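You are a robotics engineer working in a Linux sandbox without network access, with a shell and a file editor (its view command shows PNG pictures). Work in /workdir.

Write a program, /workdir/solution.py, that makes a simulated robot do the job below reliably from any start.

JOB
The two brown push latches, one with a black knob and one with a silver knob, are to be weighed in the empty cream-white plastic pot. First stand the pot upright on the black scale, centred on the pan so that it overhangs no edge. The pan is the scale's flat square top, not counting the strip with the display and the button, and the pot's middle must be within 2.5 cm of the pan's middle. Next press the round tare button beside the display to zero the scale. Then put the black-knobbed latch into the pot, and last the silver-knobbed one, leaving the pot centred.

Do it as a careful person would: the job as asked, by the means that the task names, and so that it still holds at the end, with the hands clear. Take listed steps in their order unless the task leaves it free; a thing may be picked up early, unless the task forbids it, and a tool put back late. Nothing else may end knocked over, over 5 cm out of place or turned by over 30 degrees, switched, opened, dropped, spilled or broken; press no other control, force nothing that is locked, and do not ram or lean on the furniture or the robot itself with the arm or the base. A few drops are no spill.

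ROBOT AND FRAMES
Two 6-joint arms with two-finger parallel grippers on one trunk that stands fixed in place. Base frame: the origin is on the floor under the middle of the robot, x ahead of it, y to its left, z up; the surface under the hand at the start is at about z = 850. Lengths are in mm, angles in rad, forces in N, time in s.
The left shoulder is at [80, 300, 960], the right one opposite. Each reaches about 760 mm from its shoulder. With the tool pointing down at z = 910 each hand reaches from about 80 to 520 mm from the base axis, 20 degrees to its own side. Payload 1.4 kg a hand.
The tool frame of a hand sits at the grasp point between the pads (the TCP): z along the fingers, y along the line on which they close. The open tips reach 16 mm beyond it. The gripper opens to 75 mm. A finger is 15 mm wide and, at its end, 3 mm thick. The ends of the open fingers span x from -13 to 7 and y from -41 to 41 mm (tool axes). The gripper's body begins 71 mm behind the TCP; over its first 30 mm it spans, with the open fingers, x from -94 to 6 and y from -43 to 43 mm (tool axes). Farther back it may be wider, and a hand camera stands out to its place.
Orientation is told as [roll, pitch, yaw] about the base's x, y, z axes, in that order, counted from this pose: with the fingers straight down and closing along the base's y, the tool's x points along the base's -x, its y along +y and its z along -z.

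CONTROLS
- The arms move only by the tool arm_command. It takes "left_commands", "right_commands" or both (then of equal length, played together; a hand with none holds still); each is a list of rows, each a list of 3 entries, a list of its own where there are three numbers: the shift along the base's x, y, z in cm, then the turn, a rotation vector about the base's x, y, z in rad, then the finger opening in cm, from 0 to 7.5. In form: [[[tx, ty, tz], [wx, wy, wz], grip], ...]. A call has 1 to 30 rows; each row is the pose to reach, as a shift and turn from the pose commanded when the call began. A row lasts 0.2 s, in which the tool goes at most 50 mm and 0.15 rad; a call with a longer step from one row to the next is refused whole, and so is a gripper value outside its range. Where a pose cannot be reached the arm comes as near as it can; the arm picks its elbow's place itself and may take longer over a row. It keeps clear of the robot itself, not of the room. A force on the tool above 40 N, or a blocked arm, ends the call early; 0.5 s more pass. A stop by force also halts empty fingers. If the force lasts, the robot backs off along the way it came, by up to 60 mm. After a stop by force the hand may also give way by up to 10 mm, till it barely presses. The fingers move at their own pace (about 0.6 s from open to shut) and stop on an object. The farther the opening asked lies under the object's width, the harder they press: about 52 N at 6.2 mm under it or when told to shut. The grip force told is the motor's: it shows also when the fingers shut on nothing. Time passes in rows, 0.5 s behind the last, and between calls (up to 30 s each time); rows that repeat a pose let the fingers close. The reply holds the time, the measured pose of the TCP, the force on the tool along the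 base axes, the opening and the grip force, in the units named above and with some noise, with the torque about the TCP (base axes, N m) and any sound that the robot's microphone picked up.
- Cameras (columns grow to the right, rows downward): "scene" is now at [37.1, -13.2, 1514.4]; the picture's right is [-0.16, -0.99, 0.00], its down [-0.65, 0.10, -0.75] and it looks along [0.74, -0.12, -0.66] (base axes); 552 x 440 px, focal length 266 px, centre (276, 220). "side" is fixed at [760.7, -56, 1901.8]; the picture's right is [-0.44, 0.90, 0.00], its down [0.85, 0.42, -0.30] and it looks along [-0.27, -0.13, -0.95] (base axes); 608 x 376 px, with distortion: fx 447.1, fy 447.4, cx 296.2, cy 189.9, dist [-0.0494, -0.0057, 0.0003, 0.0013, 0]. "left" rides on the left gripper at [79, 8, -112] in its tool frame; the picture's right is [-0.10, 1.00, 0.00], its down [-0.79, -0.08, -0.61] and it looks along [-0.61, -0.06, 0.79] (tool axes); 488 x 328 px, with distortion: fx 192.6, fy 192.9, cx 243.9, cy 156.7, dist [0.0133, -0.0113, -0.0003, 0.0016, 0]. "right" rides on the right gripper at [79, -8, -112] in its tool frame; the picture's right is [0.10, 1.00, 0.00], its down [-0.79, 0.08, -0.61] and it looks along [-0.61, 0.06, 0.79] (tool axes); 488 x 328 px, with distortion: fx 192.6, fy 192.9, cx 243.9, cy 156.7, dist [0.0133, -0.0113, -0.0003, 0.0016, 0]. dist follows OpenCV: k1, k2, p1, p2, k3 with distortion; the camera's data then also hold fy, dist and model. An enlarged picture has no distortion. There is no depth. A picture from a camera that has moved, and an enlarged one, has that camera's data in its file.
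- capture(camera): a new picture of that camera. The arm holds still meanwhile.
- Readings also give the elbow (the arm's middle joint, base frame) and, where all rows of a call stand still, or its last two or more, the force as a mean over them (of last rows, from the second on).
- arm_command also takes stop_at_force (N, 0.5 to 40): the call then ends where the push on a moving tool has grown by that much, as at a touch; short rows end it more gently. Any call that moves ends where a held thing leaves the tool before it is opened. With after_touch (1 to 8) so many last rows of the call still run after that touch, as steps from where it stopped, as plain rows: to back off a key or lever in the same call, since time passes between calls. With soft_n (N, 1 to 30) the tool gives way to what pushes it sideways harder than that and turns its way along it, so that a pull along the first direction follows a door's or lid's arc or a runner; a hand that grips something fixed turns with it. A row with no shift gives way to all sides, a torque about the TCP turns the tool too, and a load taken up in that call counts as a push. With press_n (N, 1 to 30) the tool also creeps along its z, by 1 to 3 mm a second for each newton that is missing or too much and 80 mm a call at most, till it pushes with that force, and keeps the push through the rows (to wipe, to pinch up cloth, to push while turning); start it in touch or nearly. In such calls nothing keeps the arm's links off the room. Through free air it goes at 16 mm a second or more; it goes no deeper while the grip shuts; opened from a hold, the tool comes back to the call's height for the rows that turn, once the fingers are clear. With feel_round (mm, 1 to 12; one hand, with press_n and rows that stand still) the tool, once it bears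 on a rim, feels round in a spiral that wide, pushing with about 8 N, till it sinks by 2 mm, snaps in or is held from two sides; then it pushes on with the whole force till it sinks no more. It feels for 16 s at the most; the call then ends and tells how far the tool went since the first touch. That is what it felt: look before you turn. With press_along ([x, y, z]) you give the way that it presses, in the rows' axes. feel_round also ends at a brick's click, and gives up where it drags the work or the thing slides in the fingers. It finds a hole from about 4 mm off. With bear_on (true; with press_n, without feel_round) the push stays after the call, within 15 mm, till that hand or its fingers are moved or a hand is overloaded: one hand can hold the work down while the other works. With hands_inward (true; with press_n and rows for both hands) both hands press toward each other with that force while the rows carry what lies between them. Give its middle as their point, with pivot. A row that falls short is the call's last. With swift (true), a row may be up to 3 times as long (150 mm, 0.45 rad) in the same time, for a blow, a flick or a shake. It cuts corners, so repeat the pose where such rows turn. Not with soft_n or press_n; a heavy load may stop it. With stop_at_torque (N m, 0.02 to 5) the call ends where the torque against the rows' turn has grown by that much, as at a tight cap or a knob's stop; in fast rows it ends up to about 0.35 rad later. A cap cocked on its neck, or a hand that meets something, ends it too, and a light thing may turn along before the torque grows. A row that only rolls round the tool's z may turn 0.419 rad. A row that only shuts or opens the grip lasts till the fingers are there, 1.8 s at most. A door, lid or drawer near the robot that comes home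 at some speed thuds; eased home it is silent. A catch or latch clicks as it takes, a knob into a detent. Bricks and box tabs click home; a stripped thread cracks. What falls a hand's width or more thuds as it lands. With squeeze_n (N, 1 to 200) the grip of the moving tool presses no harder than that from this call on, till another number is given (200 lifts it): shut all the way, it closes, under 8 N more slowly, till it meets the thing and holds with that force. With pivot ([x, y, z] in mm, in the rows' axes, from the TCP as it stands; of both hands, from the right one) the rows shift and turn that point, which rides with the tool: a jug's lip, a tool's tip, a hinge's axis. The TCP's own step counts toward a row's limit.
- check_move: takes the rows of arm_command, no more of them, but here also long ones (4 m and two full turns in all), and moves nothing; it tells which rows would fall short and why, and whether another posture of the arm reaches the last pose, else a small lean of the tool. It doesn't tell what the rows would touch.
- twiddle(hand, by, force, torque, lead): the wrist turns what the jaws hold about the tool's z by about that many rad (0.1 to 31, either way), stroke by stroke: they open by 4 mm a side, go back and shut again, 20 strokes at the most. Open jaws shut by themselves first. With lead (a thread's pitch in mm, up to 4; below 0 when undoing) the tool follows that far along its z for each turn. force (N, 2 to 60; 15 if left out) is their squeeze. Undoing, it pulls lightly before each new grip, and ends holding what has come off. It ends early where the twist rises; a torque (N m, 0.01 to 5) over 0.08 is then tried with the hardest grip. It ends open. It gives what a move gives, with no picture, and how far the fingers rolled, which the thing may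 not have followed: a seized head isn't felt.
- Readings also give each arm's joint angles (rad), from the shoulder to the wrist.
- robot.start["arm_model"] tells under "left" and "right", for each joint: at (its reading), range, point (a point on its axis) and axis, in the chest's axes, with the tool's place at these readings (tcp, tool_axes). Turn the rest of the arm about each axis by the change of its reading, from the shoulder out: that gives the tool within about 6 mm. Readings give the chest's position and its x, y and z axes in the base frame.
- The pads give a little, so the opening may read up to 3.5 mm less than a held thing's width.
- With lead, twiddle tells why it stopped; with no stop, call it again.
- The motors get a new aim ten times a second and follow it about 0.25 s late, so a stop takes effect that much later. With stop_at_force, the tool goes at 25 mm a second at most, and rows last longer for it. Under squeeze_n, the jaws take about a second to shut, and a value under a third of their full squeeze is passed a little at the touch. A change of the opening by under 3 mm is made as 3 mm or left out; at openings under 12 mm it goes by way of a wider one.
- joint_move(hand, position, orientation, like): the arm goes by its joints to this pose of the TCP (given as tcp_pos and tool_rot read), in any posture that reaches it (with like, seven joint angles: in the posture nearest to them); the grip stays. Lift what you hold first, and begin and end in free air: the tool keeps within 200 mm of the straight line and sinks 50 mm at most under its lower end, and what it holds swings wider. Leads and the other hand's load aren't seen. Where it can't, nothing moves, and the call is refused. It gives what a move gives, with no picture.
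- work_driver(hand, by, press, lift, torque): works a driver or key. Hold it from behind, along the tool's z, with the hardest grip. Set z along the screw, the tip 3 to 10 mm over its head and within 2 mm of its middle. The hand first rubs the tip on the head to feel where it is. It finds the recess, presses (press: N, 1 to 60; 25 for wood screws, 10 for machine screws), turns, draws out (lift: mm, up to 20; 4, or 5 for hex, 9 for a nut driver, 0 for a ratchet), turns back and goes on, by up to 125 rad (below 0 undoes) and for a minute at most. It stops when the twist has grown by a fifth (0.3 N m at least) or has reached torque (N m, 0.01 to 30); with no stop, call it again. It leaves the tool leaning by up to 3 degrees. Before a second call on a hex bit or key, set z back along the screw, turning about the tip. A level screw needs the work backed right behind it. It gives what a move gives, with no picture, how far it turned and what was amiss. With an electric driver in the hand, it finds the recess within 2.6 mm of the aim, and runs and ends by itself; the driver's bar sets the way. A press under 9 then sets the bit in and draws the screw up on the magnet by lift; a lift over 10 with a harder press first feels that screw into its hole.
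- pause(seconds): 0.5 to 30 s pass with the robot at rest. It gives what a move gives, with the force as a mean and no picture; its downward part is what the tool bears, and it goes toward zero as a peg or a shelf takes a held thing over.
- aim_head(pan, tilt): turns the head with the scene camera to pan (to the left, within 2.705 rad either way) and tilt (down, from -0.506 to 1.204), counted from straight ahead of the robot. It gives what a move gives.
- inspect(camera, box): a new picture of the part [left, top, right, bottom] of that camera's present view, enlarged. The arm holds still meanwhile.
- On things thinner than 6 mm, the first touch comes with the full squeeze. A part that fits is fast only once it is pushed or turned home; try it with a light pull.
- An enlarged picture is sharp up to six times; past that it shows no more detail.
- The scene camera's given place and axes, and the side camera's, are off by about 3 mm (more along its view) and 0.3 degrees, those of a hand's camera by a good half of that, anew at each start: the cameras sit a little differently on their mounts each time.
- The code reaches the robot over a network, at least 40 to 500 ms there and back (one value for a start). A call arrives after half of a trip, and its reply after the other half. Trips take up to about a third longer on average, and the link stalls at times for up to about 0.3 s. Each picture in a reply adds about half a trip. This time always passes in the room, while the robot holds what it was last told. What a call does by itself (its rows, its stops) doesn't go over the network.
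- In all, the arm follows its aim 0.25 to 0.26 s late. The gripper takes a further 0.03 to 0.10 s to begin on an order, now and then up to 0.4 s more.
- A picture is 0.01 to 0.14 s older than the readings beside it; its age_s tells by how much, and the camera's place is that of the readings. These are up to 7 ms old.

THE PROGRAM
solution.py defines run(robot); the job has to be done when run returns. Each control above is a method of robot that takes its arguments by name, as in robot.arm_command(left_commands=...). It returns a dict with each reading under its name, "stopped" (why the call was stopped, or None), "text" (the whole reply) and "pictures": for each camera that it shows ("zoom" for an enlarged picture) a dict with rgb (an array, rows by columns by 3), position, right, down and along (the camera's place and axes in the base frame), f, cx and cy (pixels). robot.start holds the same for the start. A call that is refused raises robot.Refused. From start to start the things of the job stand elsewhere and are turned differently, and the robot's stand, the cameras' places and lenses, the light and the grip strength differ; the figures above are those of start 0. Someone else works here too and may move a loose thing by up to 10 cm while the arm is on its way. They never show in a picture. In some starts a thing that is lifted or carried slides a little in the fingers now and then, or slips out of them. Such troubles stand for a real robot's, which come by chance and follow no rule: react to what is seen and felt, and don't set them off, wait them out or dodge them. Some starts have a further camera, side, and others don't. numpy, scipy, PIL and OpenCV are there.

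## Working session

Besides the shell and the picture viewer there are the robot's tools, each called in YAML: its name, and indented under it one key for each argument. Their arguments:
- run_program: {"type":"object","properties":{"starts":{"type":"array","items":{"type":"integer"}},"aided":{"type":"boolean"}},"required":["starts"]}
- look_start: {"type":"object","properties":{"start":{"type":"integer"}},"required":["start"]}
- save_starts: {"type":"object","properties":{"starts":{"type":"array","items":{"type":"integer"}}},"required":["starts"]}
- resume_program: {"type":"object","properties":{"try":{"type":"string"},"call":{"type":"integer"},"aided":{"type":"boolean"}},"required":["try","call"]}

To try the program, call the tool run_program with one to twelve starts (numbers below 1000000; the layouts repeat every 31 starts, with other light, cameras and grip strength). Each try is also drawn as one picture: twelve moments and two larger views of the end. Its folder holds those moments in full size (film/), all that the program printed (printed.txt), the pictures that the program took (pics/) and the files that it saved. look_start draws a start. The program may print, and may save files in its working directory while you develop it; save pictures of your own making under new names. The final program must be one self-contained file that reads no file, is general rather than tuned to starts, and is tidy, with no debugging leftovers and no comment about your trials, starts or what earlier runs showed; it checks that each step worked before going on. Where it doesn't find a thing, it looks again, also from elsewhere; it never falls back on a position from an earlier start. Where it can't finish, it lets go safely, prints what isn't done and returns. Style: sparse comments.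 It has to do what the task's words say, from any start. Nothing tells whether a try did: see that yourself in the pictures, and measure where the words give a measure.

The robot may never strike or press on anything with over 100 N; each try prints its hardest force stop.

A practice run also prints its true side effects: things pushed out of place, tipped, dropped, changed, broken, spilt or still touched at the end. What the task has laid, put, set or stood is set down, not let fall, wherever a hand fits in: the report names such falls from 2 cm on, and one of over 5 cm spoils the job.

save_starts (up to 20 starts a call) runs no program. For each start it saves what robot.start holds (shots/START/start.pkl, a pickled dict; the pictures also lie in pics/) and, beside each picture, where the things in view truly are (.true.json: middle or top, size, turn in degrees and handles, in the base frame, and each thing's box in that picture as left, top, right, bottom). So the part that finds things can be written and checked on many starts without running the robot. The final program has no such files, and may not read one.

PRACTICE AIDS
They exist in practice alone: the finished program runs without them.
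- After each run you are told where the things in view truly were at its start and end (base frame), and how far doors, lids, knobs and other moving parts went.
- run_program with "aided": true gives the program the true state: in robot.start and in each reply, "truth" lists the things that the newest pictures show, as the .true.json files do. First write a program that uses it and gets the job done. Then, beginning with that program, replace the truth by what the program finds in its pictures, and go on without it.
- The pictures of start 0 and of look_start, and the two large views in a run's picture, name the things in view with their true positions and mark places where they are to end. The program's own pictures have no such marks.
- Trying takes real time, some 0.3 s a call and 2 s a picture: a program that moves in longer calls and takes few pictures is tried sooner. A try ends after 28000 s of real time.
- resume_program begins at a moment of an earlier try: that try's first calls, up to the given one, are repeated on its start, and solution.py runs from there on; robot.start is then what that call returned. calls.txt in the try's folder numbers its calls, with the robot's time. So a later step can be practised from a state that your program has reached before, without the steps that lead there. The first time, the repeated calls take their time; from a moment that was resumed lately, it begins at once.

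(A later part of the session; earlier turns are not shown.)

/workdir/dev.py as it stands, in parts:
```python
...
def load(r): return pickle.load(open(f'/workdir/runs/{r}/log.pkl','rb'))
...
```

```bash
cd /workdir && cat src/p4_job.py
```

```text
# ---------------------------------------------------------------- planning

def box_gap(points, half):
    beyond = np.abs(points) - half
    return norm(np.maximum(beyond, 0)) + np.minimum(beyond.max(-1), 0)


def floor_at(scale, place):
    return PAN_Z if box_gap(scale.inverse()(place)[:2], SCALE_HALF) < 0 else BENCH_Z


class Room(namedtuple('Room', 'scale pot latches clutter')):
    """What one survey has found. Latches are listed by the knob's colour."""

    def clearance(self, points, wary=True):
        """How far each point is from the nearest thing; wary also counts things of unknown height."""
        gaps = [points[..., 2] - BENCH_Z, box_gap(self.scale.inverse()(points) - 10 * Z, [*SCALE_HALF, 10])]
        gaps += [box_gap(latch.inverse()(points) - 7.5 * Z, [31, 17, 15]) for latch in self.latches.values()]
        if self.pot:
            local = self.pot.inverse()(points)
            gaps.append(box_gap(np.stack([norm(local[..., :2]), local[..., 2] - POT_H / 2], -1), [POT_R, POT_H / 2]))
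        if wary:
            gaps.append(np.maximum(lookup(self.clutter, Bench.pixel(points)), points[..., 2] - BENCH_Z - CLUTTER_H))
        return np.min(gaps, 0)

    def without(self, name):
        return self._replace(pot=None if name == 'pot' else self.pot,
                             latches={key: pose for key, pose in self.latches.items() if key != name})

    def pot_offset(self):
        """How far the pot is from the pan's middle; infinite if it does not stand on the pan."""
        standing = self.pot.R[2, 2] > 0.995 and self.pot.p[2] > PAN_Z - 6
        return norm((self.pot.p - self.scale(PAN))[:2]) if standing else np.inf

    def crowding(self, poses, points, ground=0.0):
        """The cost of holding these points of the hand at each pose; nearness to the ground is free."""
        points = np.array([pose(points) for pose in poses])
        points[..., 2] = np.maximum(points[..., 2], ground + 14)
        known, wary = (self.clearance(points, wary).min(1) for wary in (False, True))
        return np.where(known > 2, 0.5 * np.maximum(12 - known, 0) + 0.2 * np.maximum(12 - wary, 0), np.inf)


def cheapest(plans, trouble):
    best = min(plans, key=lambda plan: plan[0], default=[np.inf])
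    if best[0] == np.inf:
        raise Setback(trouble)
    DBG('plan cost', best[0])
    return best[1:]


def pot_grip(pitch, side):
    """The tool's pose in the pot's frame, with the wall between the fingers."""
    R = tool_axes(0, pitch)
    rim = (finger_points(0) @ R[2]).min() + np.interp(pitch, (0.8, 1.3), (22, 14))
    return Pose([2 - PAD @ R[0], side * (POT_R + POT_INNER_R) / 2, POT_H - rim], R)


def best_heading(arm, room, pot, grip):
    """The cost of holding the pot at this pose, and the pose turned about its axis as suits the arm."""
    leaning = Pose(pot.p, turn(np.cross(Z, pot.R[:, 2])))
    frames = [leaning @ Pose(R=turn(Z * (arm.heading(pot.p) + off))) for off in np.arange(-1.2, 1.21, 0.15)]
    poses = [frame @ grip for frame in frames]
    cost = (arm.chain.strain(poses) + 0.5 * arm.chain.strain([pose.shifted(Z * 40) for pose in poses])
            + room.without('pot').crowding(poses, hand_points(45, 6)))
    return cost.min(), frames[cost.argmin()]


def plan_pot_move(arms, room, goal):
    """The arm, its grip and the pot's frame for taking the pot to the goal."""
    plans = []
    for arm, pitch, side in itertools.product(arms, np.radians(np.arange(5, 76, 10)), (1, -1)):
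        grip = pot_grip(pitch, side)
        cost, frame = best_heading(arm, room, room.pot, grip)
        if cost < np.inf:
            plans.append((cost + best_heading(arm, room, goal, grip)[0] + 3 * (pitch - 0.45) ** 2, arm, grip, frame))
    return cheapest(plans, 'no hand reaches both the pot and the pan')


def plan_press(arms, room):
    """The arm and its pose with a corner of the shut fingers on the button."""
    button, plans = room.scale(BUTTON), []
    options = lattice((-0.4, -0.2, 0, 0.2, 0.4), np.radians(np.arange(10, 61, 5)), (-0.3, 0, 0.3))
    for arm in arms:
        poses = [Pose(button, tool_axes(arm.heading(button) + off, pitch, roll)) @ Pose(-PRESSING_CORNER)
                 for off, pitch, roll in options]
        pressed = [pose.shifted(-Z * 6) for pose in poses]
        cost = (arm.chain.strain(poses) + arm.chain.strain([pose.shifted(Z * 40) for pose in poses])
                + room.crowding(pressed, finger_points(0), PAN_Z) + room.crowding(pressed, HOUSING)
                + 2 * (options[:, 1] - 0.5) ** 2 + 3 * options[:, 2] ** 2)
        plans.append((cost.min(), arm, poses[cost.argmin()]))
    return cheapest(plans, 'no hand reaches the button')


def latch_grips(latch, floor):
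    """Ways to take the latch as it lies: the tool's pose, the width held and the risk."""
    holds = [(Y, x * X, 2 * BODY_HALF[1], floor, abs(x) / 40) for x in (-21, -10, 10, 21)]
    holds += [(Z, 19 * X, 2 * BODY_HALF[2], floor, 0.5), (Z, KNOB * (1, 1, 0.5), 30, floor, 0.8)]
    if latch.R[2, 2] > 0.95:
        holds += [(axis, KNOB, 2 * KNOB_R, floor + 2 * BODY_HALF[2], 2.5) for axis in circle(1, 0, 24)[:12]]
    grips = []
    for (axis, centre, width, ground, risk), sign in itertools.product(holds, (1, -1)):
        across = sign * latch.R @ axis
        if abs(across[2]) > 0.55:
            continue
        down = across * across[2] - Z
        level = np.column_stack([np.cross(across, down) / norm(down), across, down / norm(down)])
        for pitch in np.radians([-25, -15, -5, 5, 15, 25, 35, 42, 48, 52, 56]):
            R = level @ turn(-Y * pitch)
            place = latch(centre) - R @ PAD
            tips, housing = (place[2] + (points @ R[2]).min() for points in (finger_points(width + 10, 9), HOUSING))
            rise = max(ground + TIP_CLEARANCE - tips, floor + 6 - housing, -3)
            if rise < 7:
                grips.append((Pose(place + Z * rise, R), width, risk + max(rise, 0) / 5))
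    return grips


def way_into_pot(R, held, width, floor):
    """The tool's poses from the pot's foot, over the rim and as deep as it gets, and the fall that is left."""
    latch, hand = held(LATCH_POINTS) @ R.T, finger_points(width + RELEASE_WIDENING) @ R.T
    hand = hand[hand[:, 2].argsort()]
    flat = np.float32(np.r_[latch, hand][:, :2])
    fits, too_many = 0, len(hand)
    while too_many - fits > 1:
        count = (fits + too_many) // 2
        if cv2.minEnclosingCircle(flat[:len(latch) + count])[1] < POT_INNER_R - WALL_CLEARANCE:
            fits = count
        else:
            too_many = count
    deep = max(POT_H + 2 - hand[fits, 2], floor - latch[:, 2].min())
    high = POT_H + 12 - min(latch[:, 2].min(), hand[0, 2])
    poses = []
    for z, inside in ((high, 0), (deep, np.searchsorted(hand[:, 2], POT_H + 2 - deep))):
        middle = cv2.minEnclosingCircle(flat[:len(latch) + inside])[0]
        poses.append(Pose([-middle[0], -middle[1], z], R))
    return *poses, deep - floor + (latch[:, 2].min() + (R @ held.p)[2] - BODY_HALF[2]) / 2


def pot_approaches(arm, room):
    """The hand's axes that reach into the pot, with their rough cost."""
    offs = (-0.4, -0.2, 0, 0.2, 0.4)
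    axes = [tool_axes(arm.heading(room.pot.p) + off, pitch, roll) for pitch, roll, off
            in lattice(np.radians(np.arange(10, 81, 5)), (-0.8, -0.4, 0, 0.4, 0.8), offs)]
    deep, high = ([Pose(room.pot.p + Z * z - 8 * R[:, 2], R) for R in axes] for z in (80, 135))
    cost = arm.chain.strain(deep) + 0.3 * arm.chain.strain(high) + room.crowding(deep, HOUSING)
    return [(row.min(), axes[k * len(offs) + row.argmin()])
            for k, row in enumerate(cost.reshape(-1, len(offs))) if row.min() < np.inf]


def fall_cost(fall):
    return fall / 6 + max(fall - 30, 0) / 3


def plan_release(arm, room, held, width, floor):
    """The hand's axes for setting the held latch down in the pot."""
    ways = [way_into_pot(R, held, width, floor) for _, R in pot_approaches(arm, room)]
    if not ways:
        raise Setback('the pot is out of reach')
    high, deep = ([way[k].shifted(room.pot.p) for way in ways] for k in (0, 1))
    cost = arm.chain.strain(deep) + 0.3 * arm.chain.strain(high) + room.crowding(deep, HOUSING)
    return cheapest([(c + fall_cost(way[2]), way[0].R) for c, way in zip(cost, ways)], 'the pot is out of reach')[0]


def plan_latch_move(arms, room, colour, floor):
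    """The arm, its grip in the latch's frame and the width held, for setting the latch down in the pot."""
    latch, plans = room.latches[colour], []
    ground = floor_at(room.scale, latch.p)
    poses, widths, risks = zip(*latch_grips(latch, ground))
    crowding = room.without(colour).crowding(poses, hand_points(54, 6), ground)
    for arm in arms:
        costs = arm.chain.strain(poses) + risks + crowding
        usable = [k for k in costs.argsort()[:70] if costs[k] < np.inf]
        approaches = sorted(pot_approaches(arm, room), key=lambda approach: approach[0])[:30] if usable else []
        for k in usable:
            grip = latch.inverse() @ poses[k]
            for cost, R in approaches:
                fall = way_into_pot(R, grip.inverse(), widths[k], floor)[2]
                plans.append((costs[k] + cost + fall_cost(fall), arm, grip, widths[k]))
    return cheapest(plans, f'no hand reaches both the {colour}-knobbed latch and the pot')


# ---------------------------------------------------------------- looking for the things

def spot_scale(bench, close_up, last):
    """The scale; at first sight also its height, as its apparent size tells it."""
    for guess in [last] * bool(last) + bench.scale_guesses():
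        view = close_up(guess.p + 20 * Z, 0.4)
        pose, met = fit_edges(view, scale_edges, guess, [10, 10, 0 if last else 8, 0, 0, 0.1], (8, 5, 3, 2, 1.5))
        DBG('scale', view, scale_edges, pose, met)
        if met > 0.58 and not last:
            return facing_right_way(view, pose)
        if met > 0.58 and norm(pose.p - last.p) < 160:
            return pose if pose.R[:, 0] @ last.R[:, 0] > 0 else pose @ Pose(R=turn(Z * np.pi))
    return None


def spot_pot(bench, close_up, scale):
    place = bench.pot_guess(PAN_Z)
    if floor_at(scale, place) == BENCH_Z:
        place = bench.pot_guess(BENCH_Z)
    view = close_up(place + 50 * Z, 0.3)
    pose, met = find_pot(view, place, floor_at(scale, place))
    DBG('pot', view, pot_edges, pose, met)
    return pose if met > 0.6 else None


def spot_latches(bench, close_up, room, colours):
    """The latches outside the pot by their knob's colour; it has to find the first colour."""
    fits = []
    for place in bench.latch_guesses():
        if len(fits) < len(colours) and not covered(bench.views[0], room.pot, POT_SOLID, [place])[0]:
            view = close_up(place, 0.3)
            fit = find_latch(view, place, floor_at(room.scale, place))
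            DBG('latch', view, latch_edges, fit.pose, fit.score, fit.knob_light)
            if fit.score > 0.36 and all(norm(fit.pose.p - other.pose.p) > 25 for other in fits):
                fits.append(fit)

    def agreement(colour, fit):
        unmoved = colour in room.latches and norm(room.latches[colour].p - fit.pose.p) < 10
        return 0.3 * unmoved + np.nan_to_num(fit.knob_light + 0.35) * (1 if colour == 'silver' else -1)

    order = max(itertools.permutations(colours, len(fits)), key=lambda order: sum(map(agreement, order, fits)))
    return {colour: fit.pose for colour, fit in zip(order, fits)} if colours[0] in order else None


# ---------------------------------------------------------------- the job

Shape = namedtuple('Shape', 'name edges points resting held')
POT = Shape('pot', pot_edges, POT_SOLID, [6, 6, 3, 0, 0, 0], [4, 4, 6, 0.06, 0.06, 0])
LATCH = Shape('latch', latch_edges, LATCH_POINTS, [5, 5, 2, 0, 0, 0.08], [4, 4, 5, 0.1, 0.1, 0.1])
SCALE = Shape('scale', scale_edges, SCALE_TOP, lying(4, 0.02), None)
HEAD_AIMS = ((-0.1, 0.9), (0.15, 0.8), (-0.35, 0.8))


class Job:
    def __init__(self, robot):
        self.robot = robot
        self.arms = [Arm(robot, 'left'), Arm(robot, 'right')]
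        self.bench = self.room = self.overview = self.display = None
        self.head_aim, self.head_error, self.setbacks = 0, 0 * X, 0
        self.placed = self.tared = self.pressed = False
        self.to_add, self.carried, self.released = ['black', 'silver'], False, False
        self.taken_from = None

    # Looking

    def park(self, arm):
        if norm(arm.pose.p - arm.home.p) > 60:
            arm.withdraw()
            arm.swing(arm.home)

    def zoom(self, place, share):
        """An enlarged view of a place from the head; share is its width over its distance."""
        half = np.array([1, 0.8]) * max(self.overview.f * share, self.overview.size[0] / 6) / 2
        centre = np.clip(self.overview.project(place), half, self.overview.size - half)
        box = np.r_[centre - half, centre + half].astype(int).tolist()
        return self.head_view(self.robot.inspect(camera='scene', box=box)['pictures']['zoom'])

    def head_view(self, picture):
        return View(picture, camera_pose(picture).shifted(self.head_error))

    def map_bench(self):
        pan, tilt = HEAD_AIMS[self.head_aim % len(HEAD_AIMS)]
        self.robot.aim_head(pan=pan, tilt=tilt)
        self.overview = self.head_view(self.robot.capture(camera='scene')['pictures']['scene'])
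        self.bench = Bench([self.overview] + [self.zoom(np.array([550, y, BENCH_Z]), 0.68) for y in (330, -330, 0)])

    def search(self, name, spot, *known):
        """Looks for a thing from the head and then, if need be, from the hands."""
        found = spot(self.bench, self.zoom, *known)
        for arm in self.arms[::-1]:
            for y in (-150, 150, -450) if arm.name == 'right' else (100, -200, 400):
                if found is None:
                    arm.swing(arm.lookout(arm.heading(np.array([550, y, 0])), 520))
                    view = arm.look(self.bench)
                    found = spot(Bench([view]), lambda *_: view, *known)
            self.park(arm)
        if found is None:
            self.head_aim += 1
            raise Unseen(f'the {name} was not found')
        return found

    def survey(self):
        """Maps the bench with the hands out of the way, finds the scale and the pot, and reads the display."""
        for arm in self.arms:
            self.park(arm)
        self.map_bench()
        scale = self.search('scale', spot_scale, self.room and self.room.scale)
        if self.room is None:
            along = self.overview.pose.R[:, 2]
            shift = along * (BENCH_Z - scale.p[2]) / along[2]
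            self.head_error, scale = self.head_error + shift, scale.shifted(shift)
            self.map_bench()
        pot = self.search('pot', spot_pot, scale)
        self.room = Room(scale, pot, self.room.latches if self.room else {}, None)
        view = self.zoom(scale(DISPLAY), 0.2)
        before, self.display = self.display, display_ink(view, scale)
        DBG('display', view, self.display, None if before is None or self.display is None else ink_change(before, self.display))
        return None if before is None or self.display is None else ink_change(before, self.display) > 0.4

    def find_the_rest(self, changed):
        """Finds the latches that are still to go in; one that is gone while the weight has changed is in."""
        latches = {}
        while self.to_add and not latches:
            try:
                latches = self.search(self.to_add[0] + '-knobbed latch', spot_latches, self.room, self.to_add)
            except Unseen:
                if not (self.carried and (changed or self.released)):
                    raise
                self.count_latch()
        solids = [self.room.scale(SCALE_TOP), self.room.pot(POT_SOLID), *(p(LATCH_POINTS) for p in latches.values())]
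        self.room = self.room._replace(latches=latches, clutter=self.bench.clutter(solids))
        self.carried = self.released = False

    def count_latch(self):
        self.to_add.pop(0)
        self.carried = self.released = False

    def watch(self, view, shape, pose):
        """Where the thing is in a hand's picture; if it is in sight, it has to be about where it is expected."""
        if view.within(view.project(pose(shape.edges(view, pose)[:, :3]))).sum() < 20:
            DBG('unseen ' + shape.name)
            return pose
        found, met = track(view, shape.edges, pose, shape.resting)
        DBG('watch ' + shape.name, view, shape.edges, found, met, pose.step_to(found))
        if met < 0.5 * 0.85 ** self.setbacks:
            raise Setback(f'the {shape.name} is not where it was expected')
        return found

    # Handling

    def approach(self, arm, goal, opening):
        """Lets the hand find its true pose high over the bench, then brings it to the goal."""
        arm.grip = opening
        distance = norm((goal.p - arm.chain.points[0])[:2])
        wanted = max(len(arm.chain.fixes), 1) + 1
        for off, short in ((0, 0), (0.25, 70), (-0.25, 0), (0.5, 0), (-0.5, 70)):
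            if len(arm.chain.fixes) < wanted:
                arm.swing(arm.lookout(arm.heading(goal.p) + off, min(distance, 520) - short))
                arm.look(self.bench)
        arm.travel(goal, self.room)

    def take(self, arm, shape, pose, grip, width, opening):
        """Closes in on a thing under the eye of the hand's camera and grips it."""
        self.approach(arm, (pose @ grip).shifted(Z * 60), opening)
        pose = self.watch(arm.look(self.bench), shape, pose)
        arm.go((pose @ grip).shifted(Z * 28))
        for _ in range(2):
            pose = self.watch(arm.look(self.bench), shape, pose)
            arm.lower(pose @ grip)
        DBG('at grip', (pose @ grip).inverse()(arm.pose.p))
        arm.set_grip(0, squeeze_n=40)
        if not (arm.holding and -6 < arm.opening - width < 9):
            arm.let_go(opening)
            raise Setback(f'the fingers missed the {shape.name}')
        self.taken_from, arm.load = arm.pose, grip.inverse()(shape.points)
        return grip.inverse()

    def check_hold(self, arm, view, shape, held):
        """How the thing sits in the fingers now."""
        if not arm.holding:
            raise Setback(f'the {shape.name} has slipped out')
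        found, met = track(view, shape.edges, arm.pose @ held, shape.held)
        DBG('held ' + shape.name, view, shape.edges, found, met, held.step_to(arm.pose.inverse() @ found))
        if met > 0.5:
            held = arm.pose.inverse() @ found
        arm.load = held(shape.points)
        view.hide(arm.pose(arm.load))
        return held

    def recover(self):
        """Puts back what a hand still holds, and takes the hands out of the way."""
        self.setbacks += 1
        for arm in self.arms:
            try:
                if len(arm.load) and arm.holding:
                    room = self.room.without('pot' if len(arm.load) == len(POT_SOLID) else self.to_add[0])
                    if room.pot:
                        arm.withdraw()
                    arm.travel(self.taken_from.shifted(Z * 20), room, level=True)
                    arm.lower(self.taken_from)
            except Setback as reason:
                print(f'While putting back: {reason}')
            try:
                if len(arm.load):
                    arm.let_go(16)
                self.park(arm)
            except Setback as reason:
                print(f'While clearing the hands: {reason}')

    # The steps

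    def centre_pot(self):
        """Carries the pot to the pan's middle, or slides it there if it stands on the pan already."""
        room, middle = self.room, self.room.scale(PAN)
        arm, grip, pot = plan_pot_move(self.arms, room, Pose(middle))
        DBG('pot plan', arm.name, pot @ grip)
        held = self.take(arm, POT, pot, grip, POT_R - POT_INNER_R, 45)
        goal, heights = Pose(middle, pot.R), (0, -1.5)
        if room.pot_offset() == np.inf:
            arm.rise(arm.pose.shifted(Z * (max(PAN_Z - pot.p[2], 0) + 18)))
            held = self.check_hold(arm, arm.look(self.bench), POT, held)
            goal, heights = best_heading(arm, room, Pose(middle), held.inverse())[1], (10, -1.5)
            arm.travel((goal @ held.inverse()).shifted(Z * 20), room.without('pot'), level=True)
        for height in heights:
            view = arm.look(self.bench)
            held = self.check_hold(arm, view, POT, held)
            self.watch(view, SCALE, room.scale)
            arm.lower((goal @ held.inverse()).shifted(Z * height))
        DBG('set down', (arm.pose @ held).p - middle)
        arm.let_go(24)

    def tare(self):
        """Presses the button, harder step by step until it clicks."""
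        arm, touch = plan_press(self.arms, self.room)
        DBG('tare plan', arm.name, touch)
        self.approach(arm, touch.shifted(Z * 45), 0)
        for height in (20, 4):
            self.watch(arm.look(self.bench), SCALE, self.room.scale)
            arm.lower(touch.shifted(Z * height))
        arm.clicked, self.pressed = False, True
        for _ in range(5):
            if not arm.clicked:
                arm.go(touch.shifted(-Z * 6), 3)
                DBG('press', arm.pose.p - touch.p, arm.clicked)
        self.clicked = arm.clicked
        arm.rise(touch.shifted(Z * 35))

    def add_latch(self):
        room, colour = self.room, self.to_add[0]
        floor = POT_FLOOR + (3 if colour == 'black' else 33)
        arm, grip, width = plan_latch_move(self.arms, room, colour, floor)
        DBG('latch plan', colour, arm.name, room.latches[colour] @ grip, width)
        held = self.take(arm, LATCH, room.latches[colour], grip, width, 54)
        self.carried, pot = True, room.pot
        arm.rise(arm.pose.shifted(Z * 25))
        held = self.check_hold(arm, arm.look(self.bench), LATCH, held)
        axes = plan_release(arm, room.without(colour), held, width, floor)
        high, deep, fall = way_into_pot(axes, held, width, floor)
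        DBG('release plan', deep, fall)
        arm.travel(high.shifted(pot.p + Z * 18), room.without(colour))
        for _ in range(2):
            view = arm.look(self.bench)
            held = self.check_hold(arm, view, LATCH, held)
            pot = self.watch(view, POT, pot)
            high, deep, fall = way_into_pot(axes, held, width, floor)
            arm.lower(high.shifted(pot.p))
        try:
            arm.go(high.nudged(high.step_to(deep) / 2).shifted(pot.p), 8)
            arm.lower(deep.shifted(pot.p), stop_at_force=22)
        except Stopped:
            if not arm.holding or arm.pose(arm.load)[:, 2].min() > pot.p[2] + POT_H - 20:
                raise
        DBG('deep', arm.look(self.bench), pot_edges, pot, arm.pose.p - pot.p - deep.p, 'lowest', arm.pose(arm.load)[:, 2].min() - pot.p[2], 'tilt', np.degrees(np.arccos((arm.pose @ held).R[2, 2])), 'mid', (arm.pose @ held).p[2] - pot.p[2])
        self.released = arm.holding
        arm.let_go(RELEASE_WIDENING + 2)
        arm.go(high.shifted(pot.p), 10)

    def advance(self):
        """Looks at the bench, checks the last step and does the next one. Tells whether all is done."""
        changed = self.survey()
        if self.pressed:
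            self.tared, self.pressed = self.clicked or bool(changed), False
        if self.released and changed:
            self.count_latch()
        self.find_the_rest(changed)
        self.placed = self.room.pot_offset() < (14 if self.tared or self.setbacks > 2 else 8)
        DBG('state', self.room.pot_offset(), (self.room.pot.p - self.room.scale(PAN))[:2], 'changed', changed, 'tared', self.tared, self.to_add)
        if not self.placed:
            self.centre_pot()
        elif not self.tared:
            self.tare()
        elif self.to_add:
            self.add_latch()
        else:
            return True
        return False

    def left_to_do(self):
        steps = ['centring the pot on the pan'] * (not self.placed) + ['zeroing the scale'] * (not self.tared)
        return steps + [f'putting in the {colour}-knobbed latch' for colour in self.to_add]


def run(robot):
    job = Job(robot)
    for _ in range(10):
        try:
            if job.advance():
                print('Done: the pot is centred, the scale was zeroed and both latches are in.')
                return
        except Setback as reason:
            print(f'Setback: {reason}')
            DBG('setback', reason)
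            job.recover()
    job.recover()
    print('Not done:', ', '.join(job.left_to_do()) or 'the last check')
```

```bash
cd /workdir && cat src/dbg.py build.py rep.py nt.sh dev.py; ls runs | tail -20
```

```text
import pickle, time, traceback
LOG = []
def _fmt(a):
    if isinstance(a, Pose):
        z = a.R[:, 2]
        if z[2] < -0.1:
            return '%s pitch %.0f head %.0f ydir %.0f/%.0f' % (np.round(a.p, 1), np.degrees(np.arccos(np.clip(-z[2], -1, 1))), np.degrees(np.arctan2(z[1], z[0])), np.degrees(np.arctan2(a.R[1, 1], a.R[0, 1])), np.degrees(np.arcsin(a.R[2, 1])))
        return '%s rot%s' % (np.round(a.p, 1), np.degrees(turn_vector(a.R)).round())
    if isinstance(a, np.ndarray):
        return str(np.round(a, 2 if a.size == 6 else 1)) if a.size < 20 else 'arr'
    if isinstance(a, (float, np.floating)):
        return '%.2f' % a
    return str(a)
NOTES = []
def DBG(tag, *args):
    np.set_printoptions(suppress=True, linewidth=200)
    args = list(args)
    if args and isinstance(args[0], View):
        view = args.pop(0); im = np.uint8(np.clip(view.rgb - 6, 0, 255))[..., ::-1].copy()
        try:
            if args and callable(args[0]):
                edges = args.pop(0)
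                for u in view.project(args[0](edges(view, args[0])[:, :3])):
                    cv2.circle(im, tuple(np.int32(np.clip(u, -999, 999) * 16)), 10, (0, 255, 0), -1, cv2.LINE_AA, 4)
            elif args and isinstance(args[0], np.ndarray) and args[0].ndim == 2:
                k = args[0]; im[:k.shape[0], :k.shape[1]] = np.uint8(k * 255)[..., None]
        except Exception: pass
        cv2.imwrite('d%03d_%s.jpg' % (len(LOG), tag.replace(' ', '_')), im)
    line = '%d %s %s' % (len(LOG), tag, ' '.join(map(_fmt, args)))
    NOTES.append(line)
    if tag.startswith('!'): print(line)
class Logged:
    def __init__(s, r): s.r = r; s.start = r.start; s.Refused = r.Refused
    def __getattr__(s, name):
        def call(**kw):
            out = getattr(s.r, name)(**kw); LOG.append((name, kw, out))
            if name == 'arm_command':
                h = 'left' if 'left_commands' in kw else 'right'; rows = kw[h + '_commands']
                extra = [l for l in out['text'].split('\n') if not l.startswith(('left', 'right', 't:', 'chest', 'head'))]
                NOTES.append('   %d t%.0f %s n%d d%s g%.0f -> %s op %.1f gf %.0f F%s %s' % (len(LOG), out['t'], h[0], len(rows), np.round(np.array(rows[-1][0]) * 10, 1), rows[-1][2] * 10, out[h + '_tcp_pos'], out[h + '_opening'], out[h + '_grasp_force'], np.round(out[h + '_wrist_force']), ' | '.join(extra)[:300]))
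                if out['stopped'] or 'sound' in out['text']: print(len(LOG), 'STOP' if out['stopped'] else '', ' | '.join(extra)[:200])
            return out
        return call
_locate = Bench.locate
def _loc(self, view, tool):
    f = _locate(self, view, tool)
    DBG('fix', tool, *(['none'] if f is None else [f[0][:3], np.degrees(f[0][3:]), 'sd', np.sqrt(np.diag(f[1]))[:3]]))
    return f
Bench.locate = _loc
_run = run
def run(robot):
    t0 = time.process_time()
    try: _run(Logged(robot))
    except Exception: print(traceback.format_exc()[-900:])
    finally:
        print('calls', len(LOG), 'pics', sum(n in ('capture', 'inspect') for n, _, _ in LOG), 'cpu %.0f' % (time.process_time() - t0))
        open('notes.txt', 'w').write('\n'.join(NOTES) + '\n')
        pickle.dump((robot.start, LOG), open('log.pkl', 'wb'))
import sys,re,ast
parts=['p1_head','p2_vision','p3_arm','p4_job']
src=''.join(open(f'/workdir/src/{p}.py').read() for p in parts)
if 'final' in sys.argv:
    lines=src.split('\n'); drop=set()
    for n in ast.walk(ast.parse(src)):
        if isinstance(n,ast.Expr) and isinstance(n.value,ast.Call) and getattr(n.value.func,'id','')=='DBG': drop|=set(range(n.lineno-1,n.end_lineno))
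    src='\n'.join(l for k,l in enumerate(lines) if k not in drop); assert 'DBG' not in src
else:
    for x in sys.argv[1:]: src+=open(x).read()
    src+=open('/workdir/src/dbg.py').read()
ast.parse(src); open('/workdir/solution.py','w').write(src); print(len(src.split('\n')),'lines')
import sys,glob,re
pat=sys.argv[2] if len(sys.argv)>2 else 'state|setback|deep|plan (left|right|black|silver)|set down|stopped'
for d in sorted(glob.glob(f'/workdir/runs/{sys.argv[1]}')):
    print('==',d.split('/')[-1])
    for l in open(d+'/notes.txt'):
        if re.search(pat,l):
            l=re.sub(r' rot\[[^\]]*\]| ydir \S+|changed |tared ','',l.strip()); l=re.sub(r' +',' ',l).replace("'",'')
            if ' deep ' in l: l=re.sub(r'deep \[[^\]]*\]','deep',l)
            print(l[:140])
#!/bin/bash
# nt.sh run from to : notes between call numbers
awk -v a=$2 -v b=$3 '$1>=a && $1<=b' runs/$1/notes.txt | grep -v "plan cost" | cut -c1-${4:-165}
import pickle,time,sys,glob
exec(''.join(open(f'/workdir/src/{p}.py').read() for p in ['p1_head','p2_vision','p3_arm','p4_job']))
from summ import truth
from mont import mont
np.set_printoptions(suppress=True,linewidth=220,precision=1)
def DBG(*a): pass
def img(view): return np.uint8(np.clip(view.rgb-6,0,255))[...,::-1].copy()
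def draw(view,edges,pose,im=None,col=(0,255,0)):
    im=img(view) if im is None else im
    for u in view.project(pose(edges(view,pose)[:,:3])): cv2.circle(im,tuple(np.int32(np.clip(u,-999,999)*16)),10,col,-1,cv2.LINE_AA,4)
    return im
def load(r): return pickle.load(open(f'/workdir/runs/{r}/log.pkl','rb'))
def replay(r):
    """gives {call number: (View, arm name, tool pose)} for all pictures, and the first bench"""
    st,L=load(r)
    class Rb: start=st
    A={h:Arm(Rb,h) for h in('left','right')}; V={}; B=None; zs=[]
    for k,(n,kw,o) in enumerate(L):
        if n=='arm_command':
            for h in A:
                if h+'_commands' in kw: A[h].note(o)
        if n=='inspect' or (n=='capture' and kw['camera']=='scene'):
            v=View(list(o['pictures'].values())[0]); V[k+1]=(v,None,None); zs.append(v)
            if len(zs)==4: B=Bench(zs)
        elif n=='capture':
            a=A[kw['camera']]; v=View(o['pictures'][a.name],a.pose@a.mount); f=B.locate(v,a.pose)
            if f: a.chain.learn(a.q,a.pose.nudged(f[0]),f[1]); v.pose=a.pose@a.mount
            V[k+1]=(v,a.name,a.pose)
    return V,B
006_start23
006_start25
006_start27
006_start28
006_start29
006_start4
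006_start7
007_start16
007_start4
008_start16
008_start28
008_start4
008_start7
009_start4
010_start20
010_start28
010_start29
010_start4
010_start6
010_start7
```

```bash
cd /workdir && cat runs/010_start7/printed.txt; grep -n -i "left the\|stopped\|slip" runs/010_start7/notes.txt | cut -c1-420; echo; cat runs/010_start29/printed.txt; ./nt.sh 010_start29 130 150 190
```

```text
103 STOP stopped in row 10 (right hand): the held thing left the tool; the commanded pose is now the measured one
Setback: the right arm was stopped: stopped in row 10 (right hand): the held thing left the tool; the commanded pose is now the measured one
Done: the pot is centred, the scale was zeroed and both latches are in.
calls 205 pics 87 cpu 39
112:   103 t153 r n29 d[112.7 117.7 132.3] g0 -> [513.5, -360.8, 989.6] op 4.5 gf 0 F[ 3. -1.  2.] stopped in row 10 (right hand): the held thing left the tool; the commanded pose is now the measured one
113:103 setback the right arm was stopped: stopped in row 10 (right hand): the held thing left the tool; the commanded pose is now the measured one

Setback: the fingers missed the latch
Done: the pot is centred, the scale was zeroed and both latches are in.
calls 198 pics 86 cpu 33
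130 latch [ 664.  -280.2  857.3] rot[ 0.  0. 14.] 0.67 0.22
130 state 0.59 [-0.4  0.5] changed True tared True ['silver']
130 latch plan silver right [ 677.  -276.8  869.1] pitch 42 head 14 ydir 104/0 34.00
   131 t221 r n14 d[284.2 275.9  -4.5] g54 -> [486.3, -283.9, 1060.5] op 54.3 gf 0 F[-7. -0. -4.] 
132 fix [ 484.5 -282.1 1060.3] pitch 21 head 2 ydir 92/-0 [ 0.1 -1.3  0.4] [ 0.1 -0.2 -0.1] sd [1.  1.2 0.9]
   133 t226 r n16 d[ 193.2    4.8 -131.3] g54 -> [677.7, -277.1, 936.6] op 54.3 gf 0 F[-1. -0.  0.] 
134 fix [ 675.6 -274.4  936.8] pitch 42 head 14 ydir 104/-0 [ 1.2  0.2 -0.3] [0.2 0.2 0.1] sd [0.4 0.6 0.4]
134 watch latch [ 666.3 -279.4  856.4] rot[-0.  0. 14.] 0.81 [ 2.34  0.78 -0.9  -0.   -0.    0.  ]
   135 t229 r n5 d[  2.9  -1.9 -40.3] g54 -> [682.5, -280.0, 888.8] op 54.3 gf 0 F[-1.  1.  0.] 
136 fix [ 681.  -278.3  887.7] pitch 41 head 14 ydir 104/0 [0.1 1.2 0.7] [ 0.2 -0.   0.2] sd [0.2 0.4 0.2]
136 watch latch [ 661.9 -280.4  857.6] rot[-0. -0. 17.] 0.79 [-4.36 -1.07  1.25  0.   -0.    0.04]
   137 t231 r n3 d[-6.1  0.6 -5. ] g54 -> [673.1, -279.0, 870.3] op 54.3 gf 0 F[ 7. -0. -0.] 
   138 t232 r n2 d[ 3.2 -1.1 -0.7] g54 -> [677.5, -277.9, 873.0] op 54.3 gf 0 F[11. -0.  0.] 
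   139 t234 r n2 d[-1.2 -2.3 -4. ] g54 -> [676.1, -280.7, 871.4] op 54.3 gf 0 F[ 4. -1. -0.] 
140 fix [ 674.7 -276.9  870.9] pitch 42 head 17 ydir 107/-0 [-0.1 -0.4 -0.6] [ 0.   0.1 -0.1] sd [0.2 0.3 0.1]
140 watch latch [ 665.3 -279.5  857.3] rot[-0. -0. 15.] 0.73 [ 3.37  0.98 -0.31 -0.   -0.   -0.02]
   141 t236 r n2 d[ 3.7  1.4 -1.2] g54 -> [677.1, -280.8, 872.3] op 54.3 gf 0 F[-4.  0. -2.] 
   142 t237 r n2 d[ 2.9  0.7 -2.7] g54 -> [684.5, -280.6, 883.7] op 54.3 gf 0 F[-7. -0. -0.] 
142 at grip [-13.1  -2.4  -8. ]
   143 t240 r n3 d[0. 0. 0.] g0 -> [685.2, -281.7, 881.7] op 0.0 gf 0 F[-8. -0. -0.] 
   144 t242 r n3 d[0. 0. 0.] g54 -> [685.6, -281.6, 882.2] op 54.0 gf 0 F[ 1.  0. -0.] 
144 setback the fingers missed the latch
   145 t246 r n12 d[ -1.5   0.5 122.4] g54 -> [681.8, -280.5, 994.0] op 54.0 gf 0 F[-4. -0. -3.] 
   146 t247 r n2 d[ 1.8 -0.5  9.6] g54 -> [684.9, -280.2, 1014.5] op 54.0 gf 0 F[-5.  0. -1.] 
   147 t253 r n26 d[-482.3 -277.5   45.9] g54 -> [207.1, -561.0, 1051.2] op 54.0 gf 0 F[ 1. -2.  2.] 
```

```bash
cd /workdir && python - <<'E'
import pickle
st,L=pickle.load(open('runs/010_start7/log.pkl','rb'))
for k,(n,kw,o) in enumerate(L):
    if o.get('stopped'):
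        print(k+1,n,o['stopped']); print(o['text']); print([x for x in o if x not in('text','pictures')])
        for j in range(k+1,k+4): print(j+1,L[j][0],{x:L[j][2].get(x) for x in ('t','left_opening','right_opening','heard')})
print(len(L), L[-1][2]['t'] if 't' in L[-1][2] else None)
E
for r in runs/010_*; do tail -2 $r/printed.txt; tail -1 $r/calls.txt | cut -c1-100; done
```

```text
103 arm_command stopped in row 10 (right hand): the held thing left the tool; the commanded pose is now the measured one
t: 153.4
left_tcp_pos: [200.0, 559.4, 1059.4]
left_tool_rot: [0.0, -0.391, 1.003]
left_wrist_force: [0.2, 0.2, 0.5]
left_ft_torque: [-0.05, 0.02, 0.06]
left_opening: 75.0
left_grasp_force: 0.2
left_joint angles: [-1.082, -0.063, 0.0, 1.573, 1.243, 1.539, -0.073]
left_elbow: [62.0, 303.0, 1223.0]
right_tcp_pos: [513.5, -360.8, 989.6]
right_tool_rot: [-0.304, 0.112, 1.211]
right_wrist_force: [2.6, -0.6, 2.1]
right_ft_torque: [-0.08, 0.06, -0.06]
right_opening: 4.5
right_grasp_force: 0.0
right_joint angles: [0.033, 0.564, 0.0, 1.124, 1.211, 1.785, -1.22]
right_elbow: [220.7, -295.1, 1182.9]
right joints allow a turn about the tool's z of: [3.316, -0.698]
chest position: [0.0, -0.0, 959.8]
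chest axes: [[1.0, 0.0, 0.0], [0.0, 1.0, 0.0], [0.0, 0.0, 1.0]]
head pan, tilt: [-0.101, 0.899]
stopped in row 10 (right hand): the held thing left the tool; the commanded pose is now the measured one
['stopped', 't', 'left_tcp_pos', 'left_tool_rot', 'left_wrist_force', 'left_ft_torque', 'left_opening', 'left_grasp_force', 'left_joint angles', 'left_elbow', 'right_tcp_pos', 'right_tool_rot', 'right_wrist_force', 'right_ft_torque', 'right_opening', 'right_grasp_force', 'right_joint angles', 'right_elbow', "right joints allow a turn about the tool's z of", 'chest position', 'chest axes', 'head pan, tilt', 'stopped in row 10 (right hand)']
104 arm_command {'t': 154.9, 'left_opening': 75.0, 'right_opening': 0.0, 'heard': None}
105 arm_command {'t': 157.1, 'left_opening': 75.0, 'right_opening': 0.0, 'heard': None}
106 arm_command {'t': 159.1, 'left_opening': 75.0, 'right_opening': 0.0, 'heard': None}
205 None
Done: the pot is centred, the scale was zeroed and both latches are in.
calls 187 pics 85 cpu 38
187 311.1 s inspect
Done: the pot is centred, the scale was zeroed and both latches are in.
calls 166 pics 73 cpu 30
166 222.0 s inspect
Done: the pot is centred, the scale was zeroed and both latches are in.
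calls 198 pics 86 cpu 33
198 329.6 s inspect
Done: the pot is centred, the scale was zeroed and both latches are in.
calls 162 pics 74 cpu 33
162 258.2 s inspect
Done: the pot is centred, the scale was zeroed and both latches are in.
calls 164 pics 74 cpu 31
164 221.8 s inspect
Done: the pot is centred, the scale was zeroed and both latches are in.
calls 205 pics 87 cpu 39
205 306.0 s inspect
```

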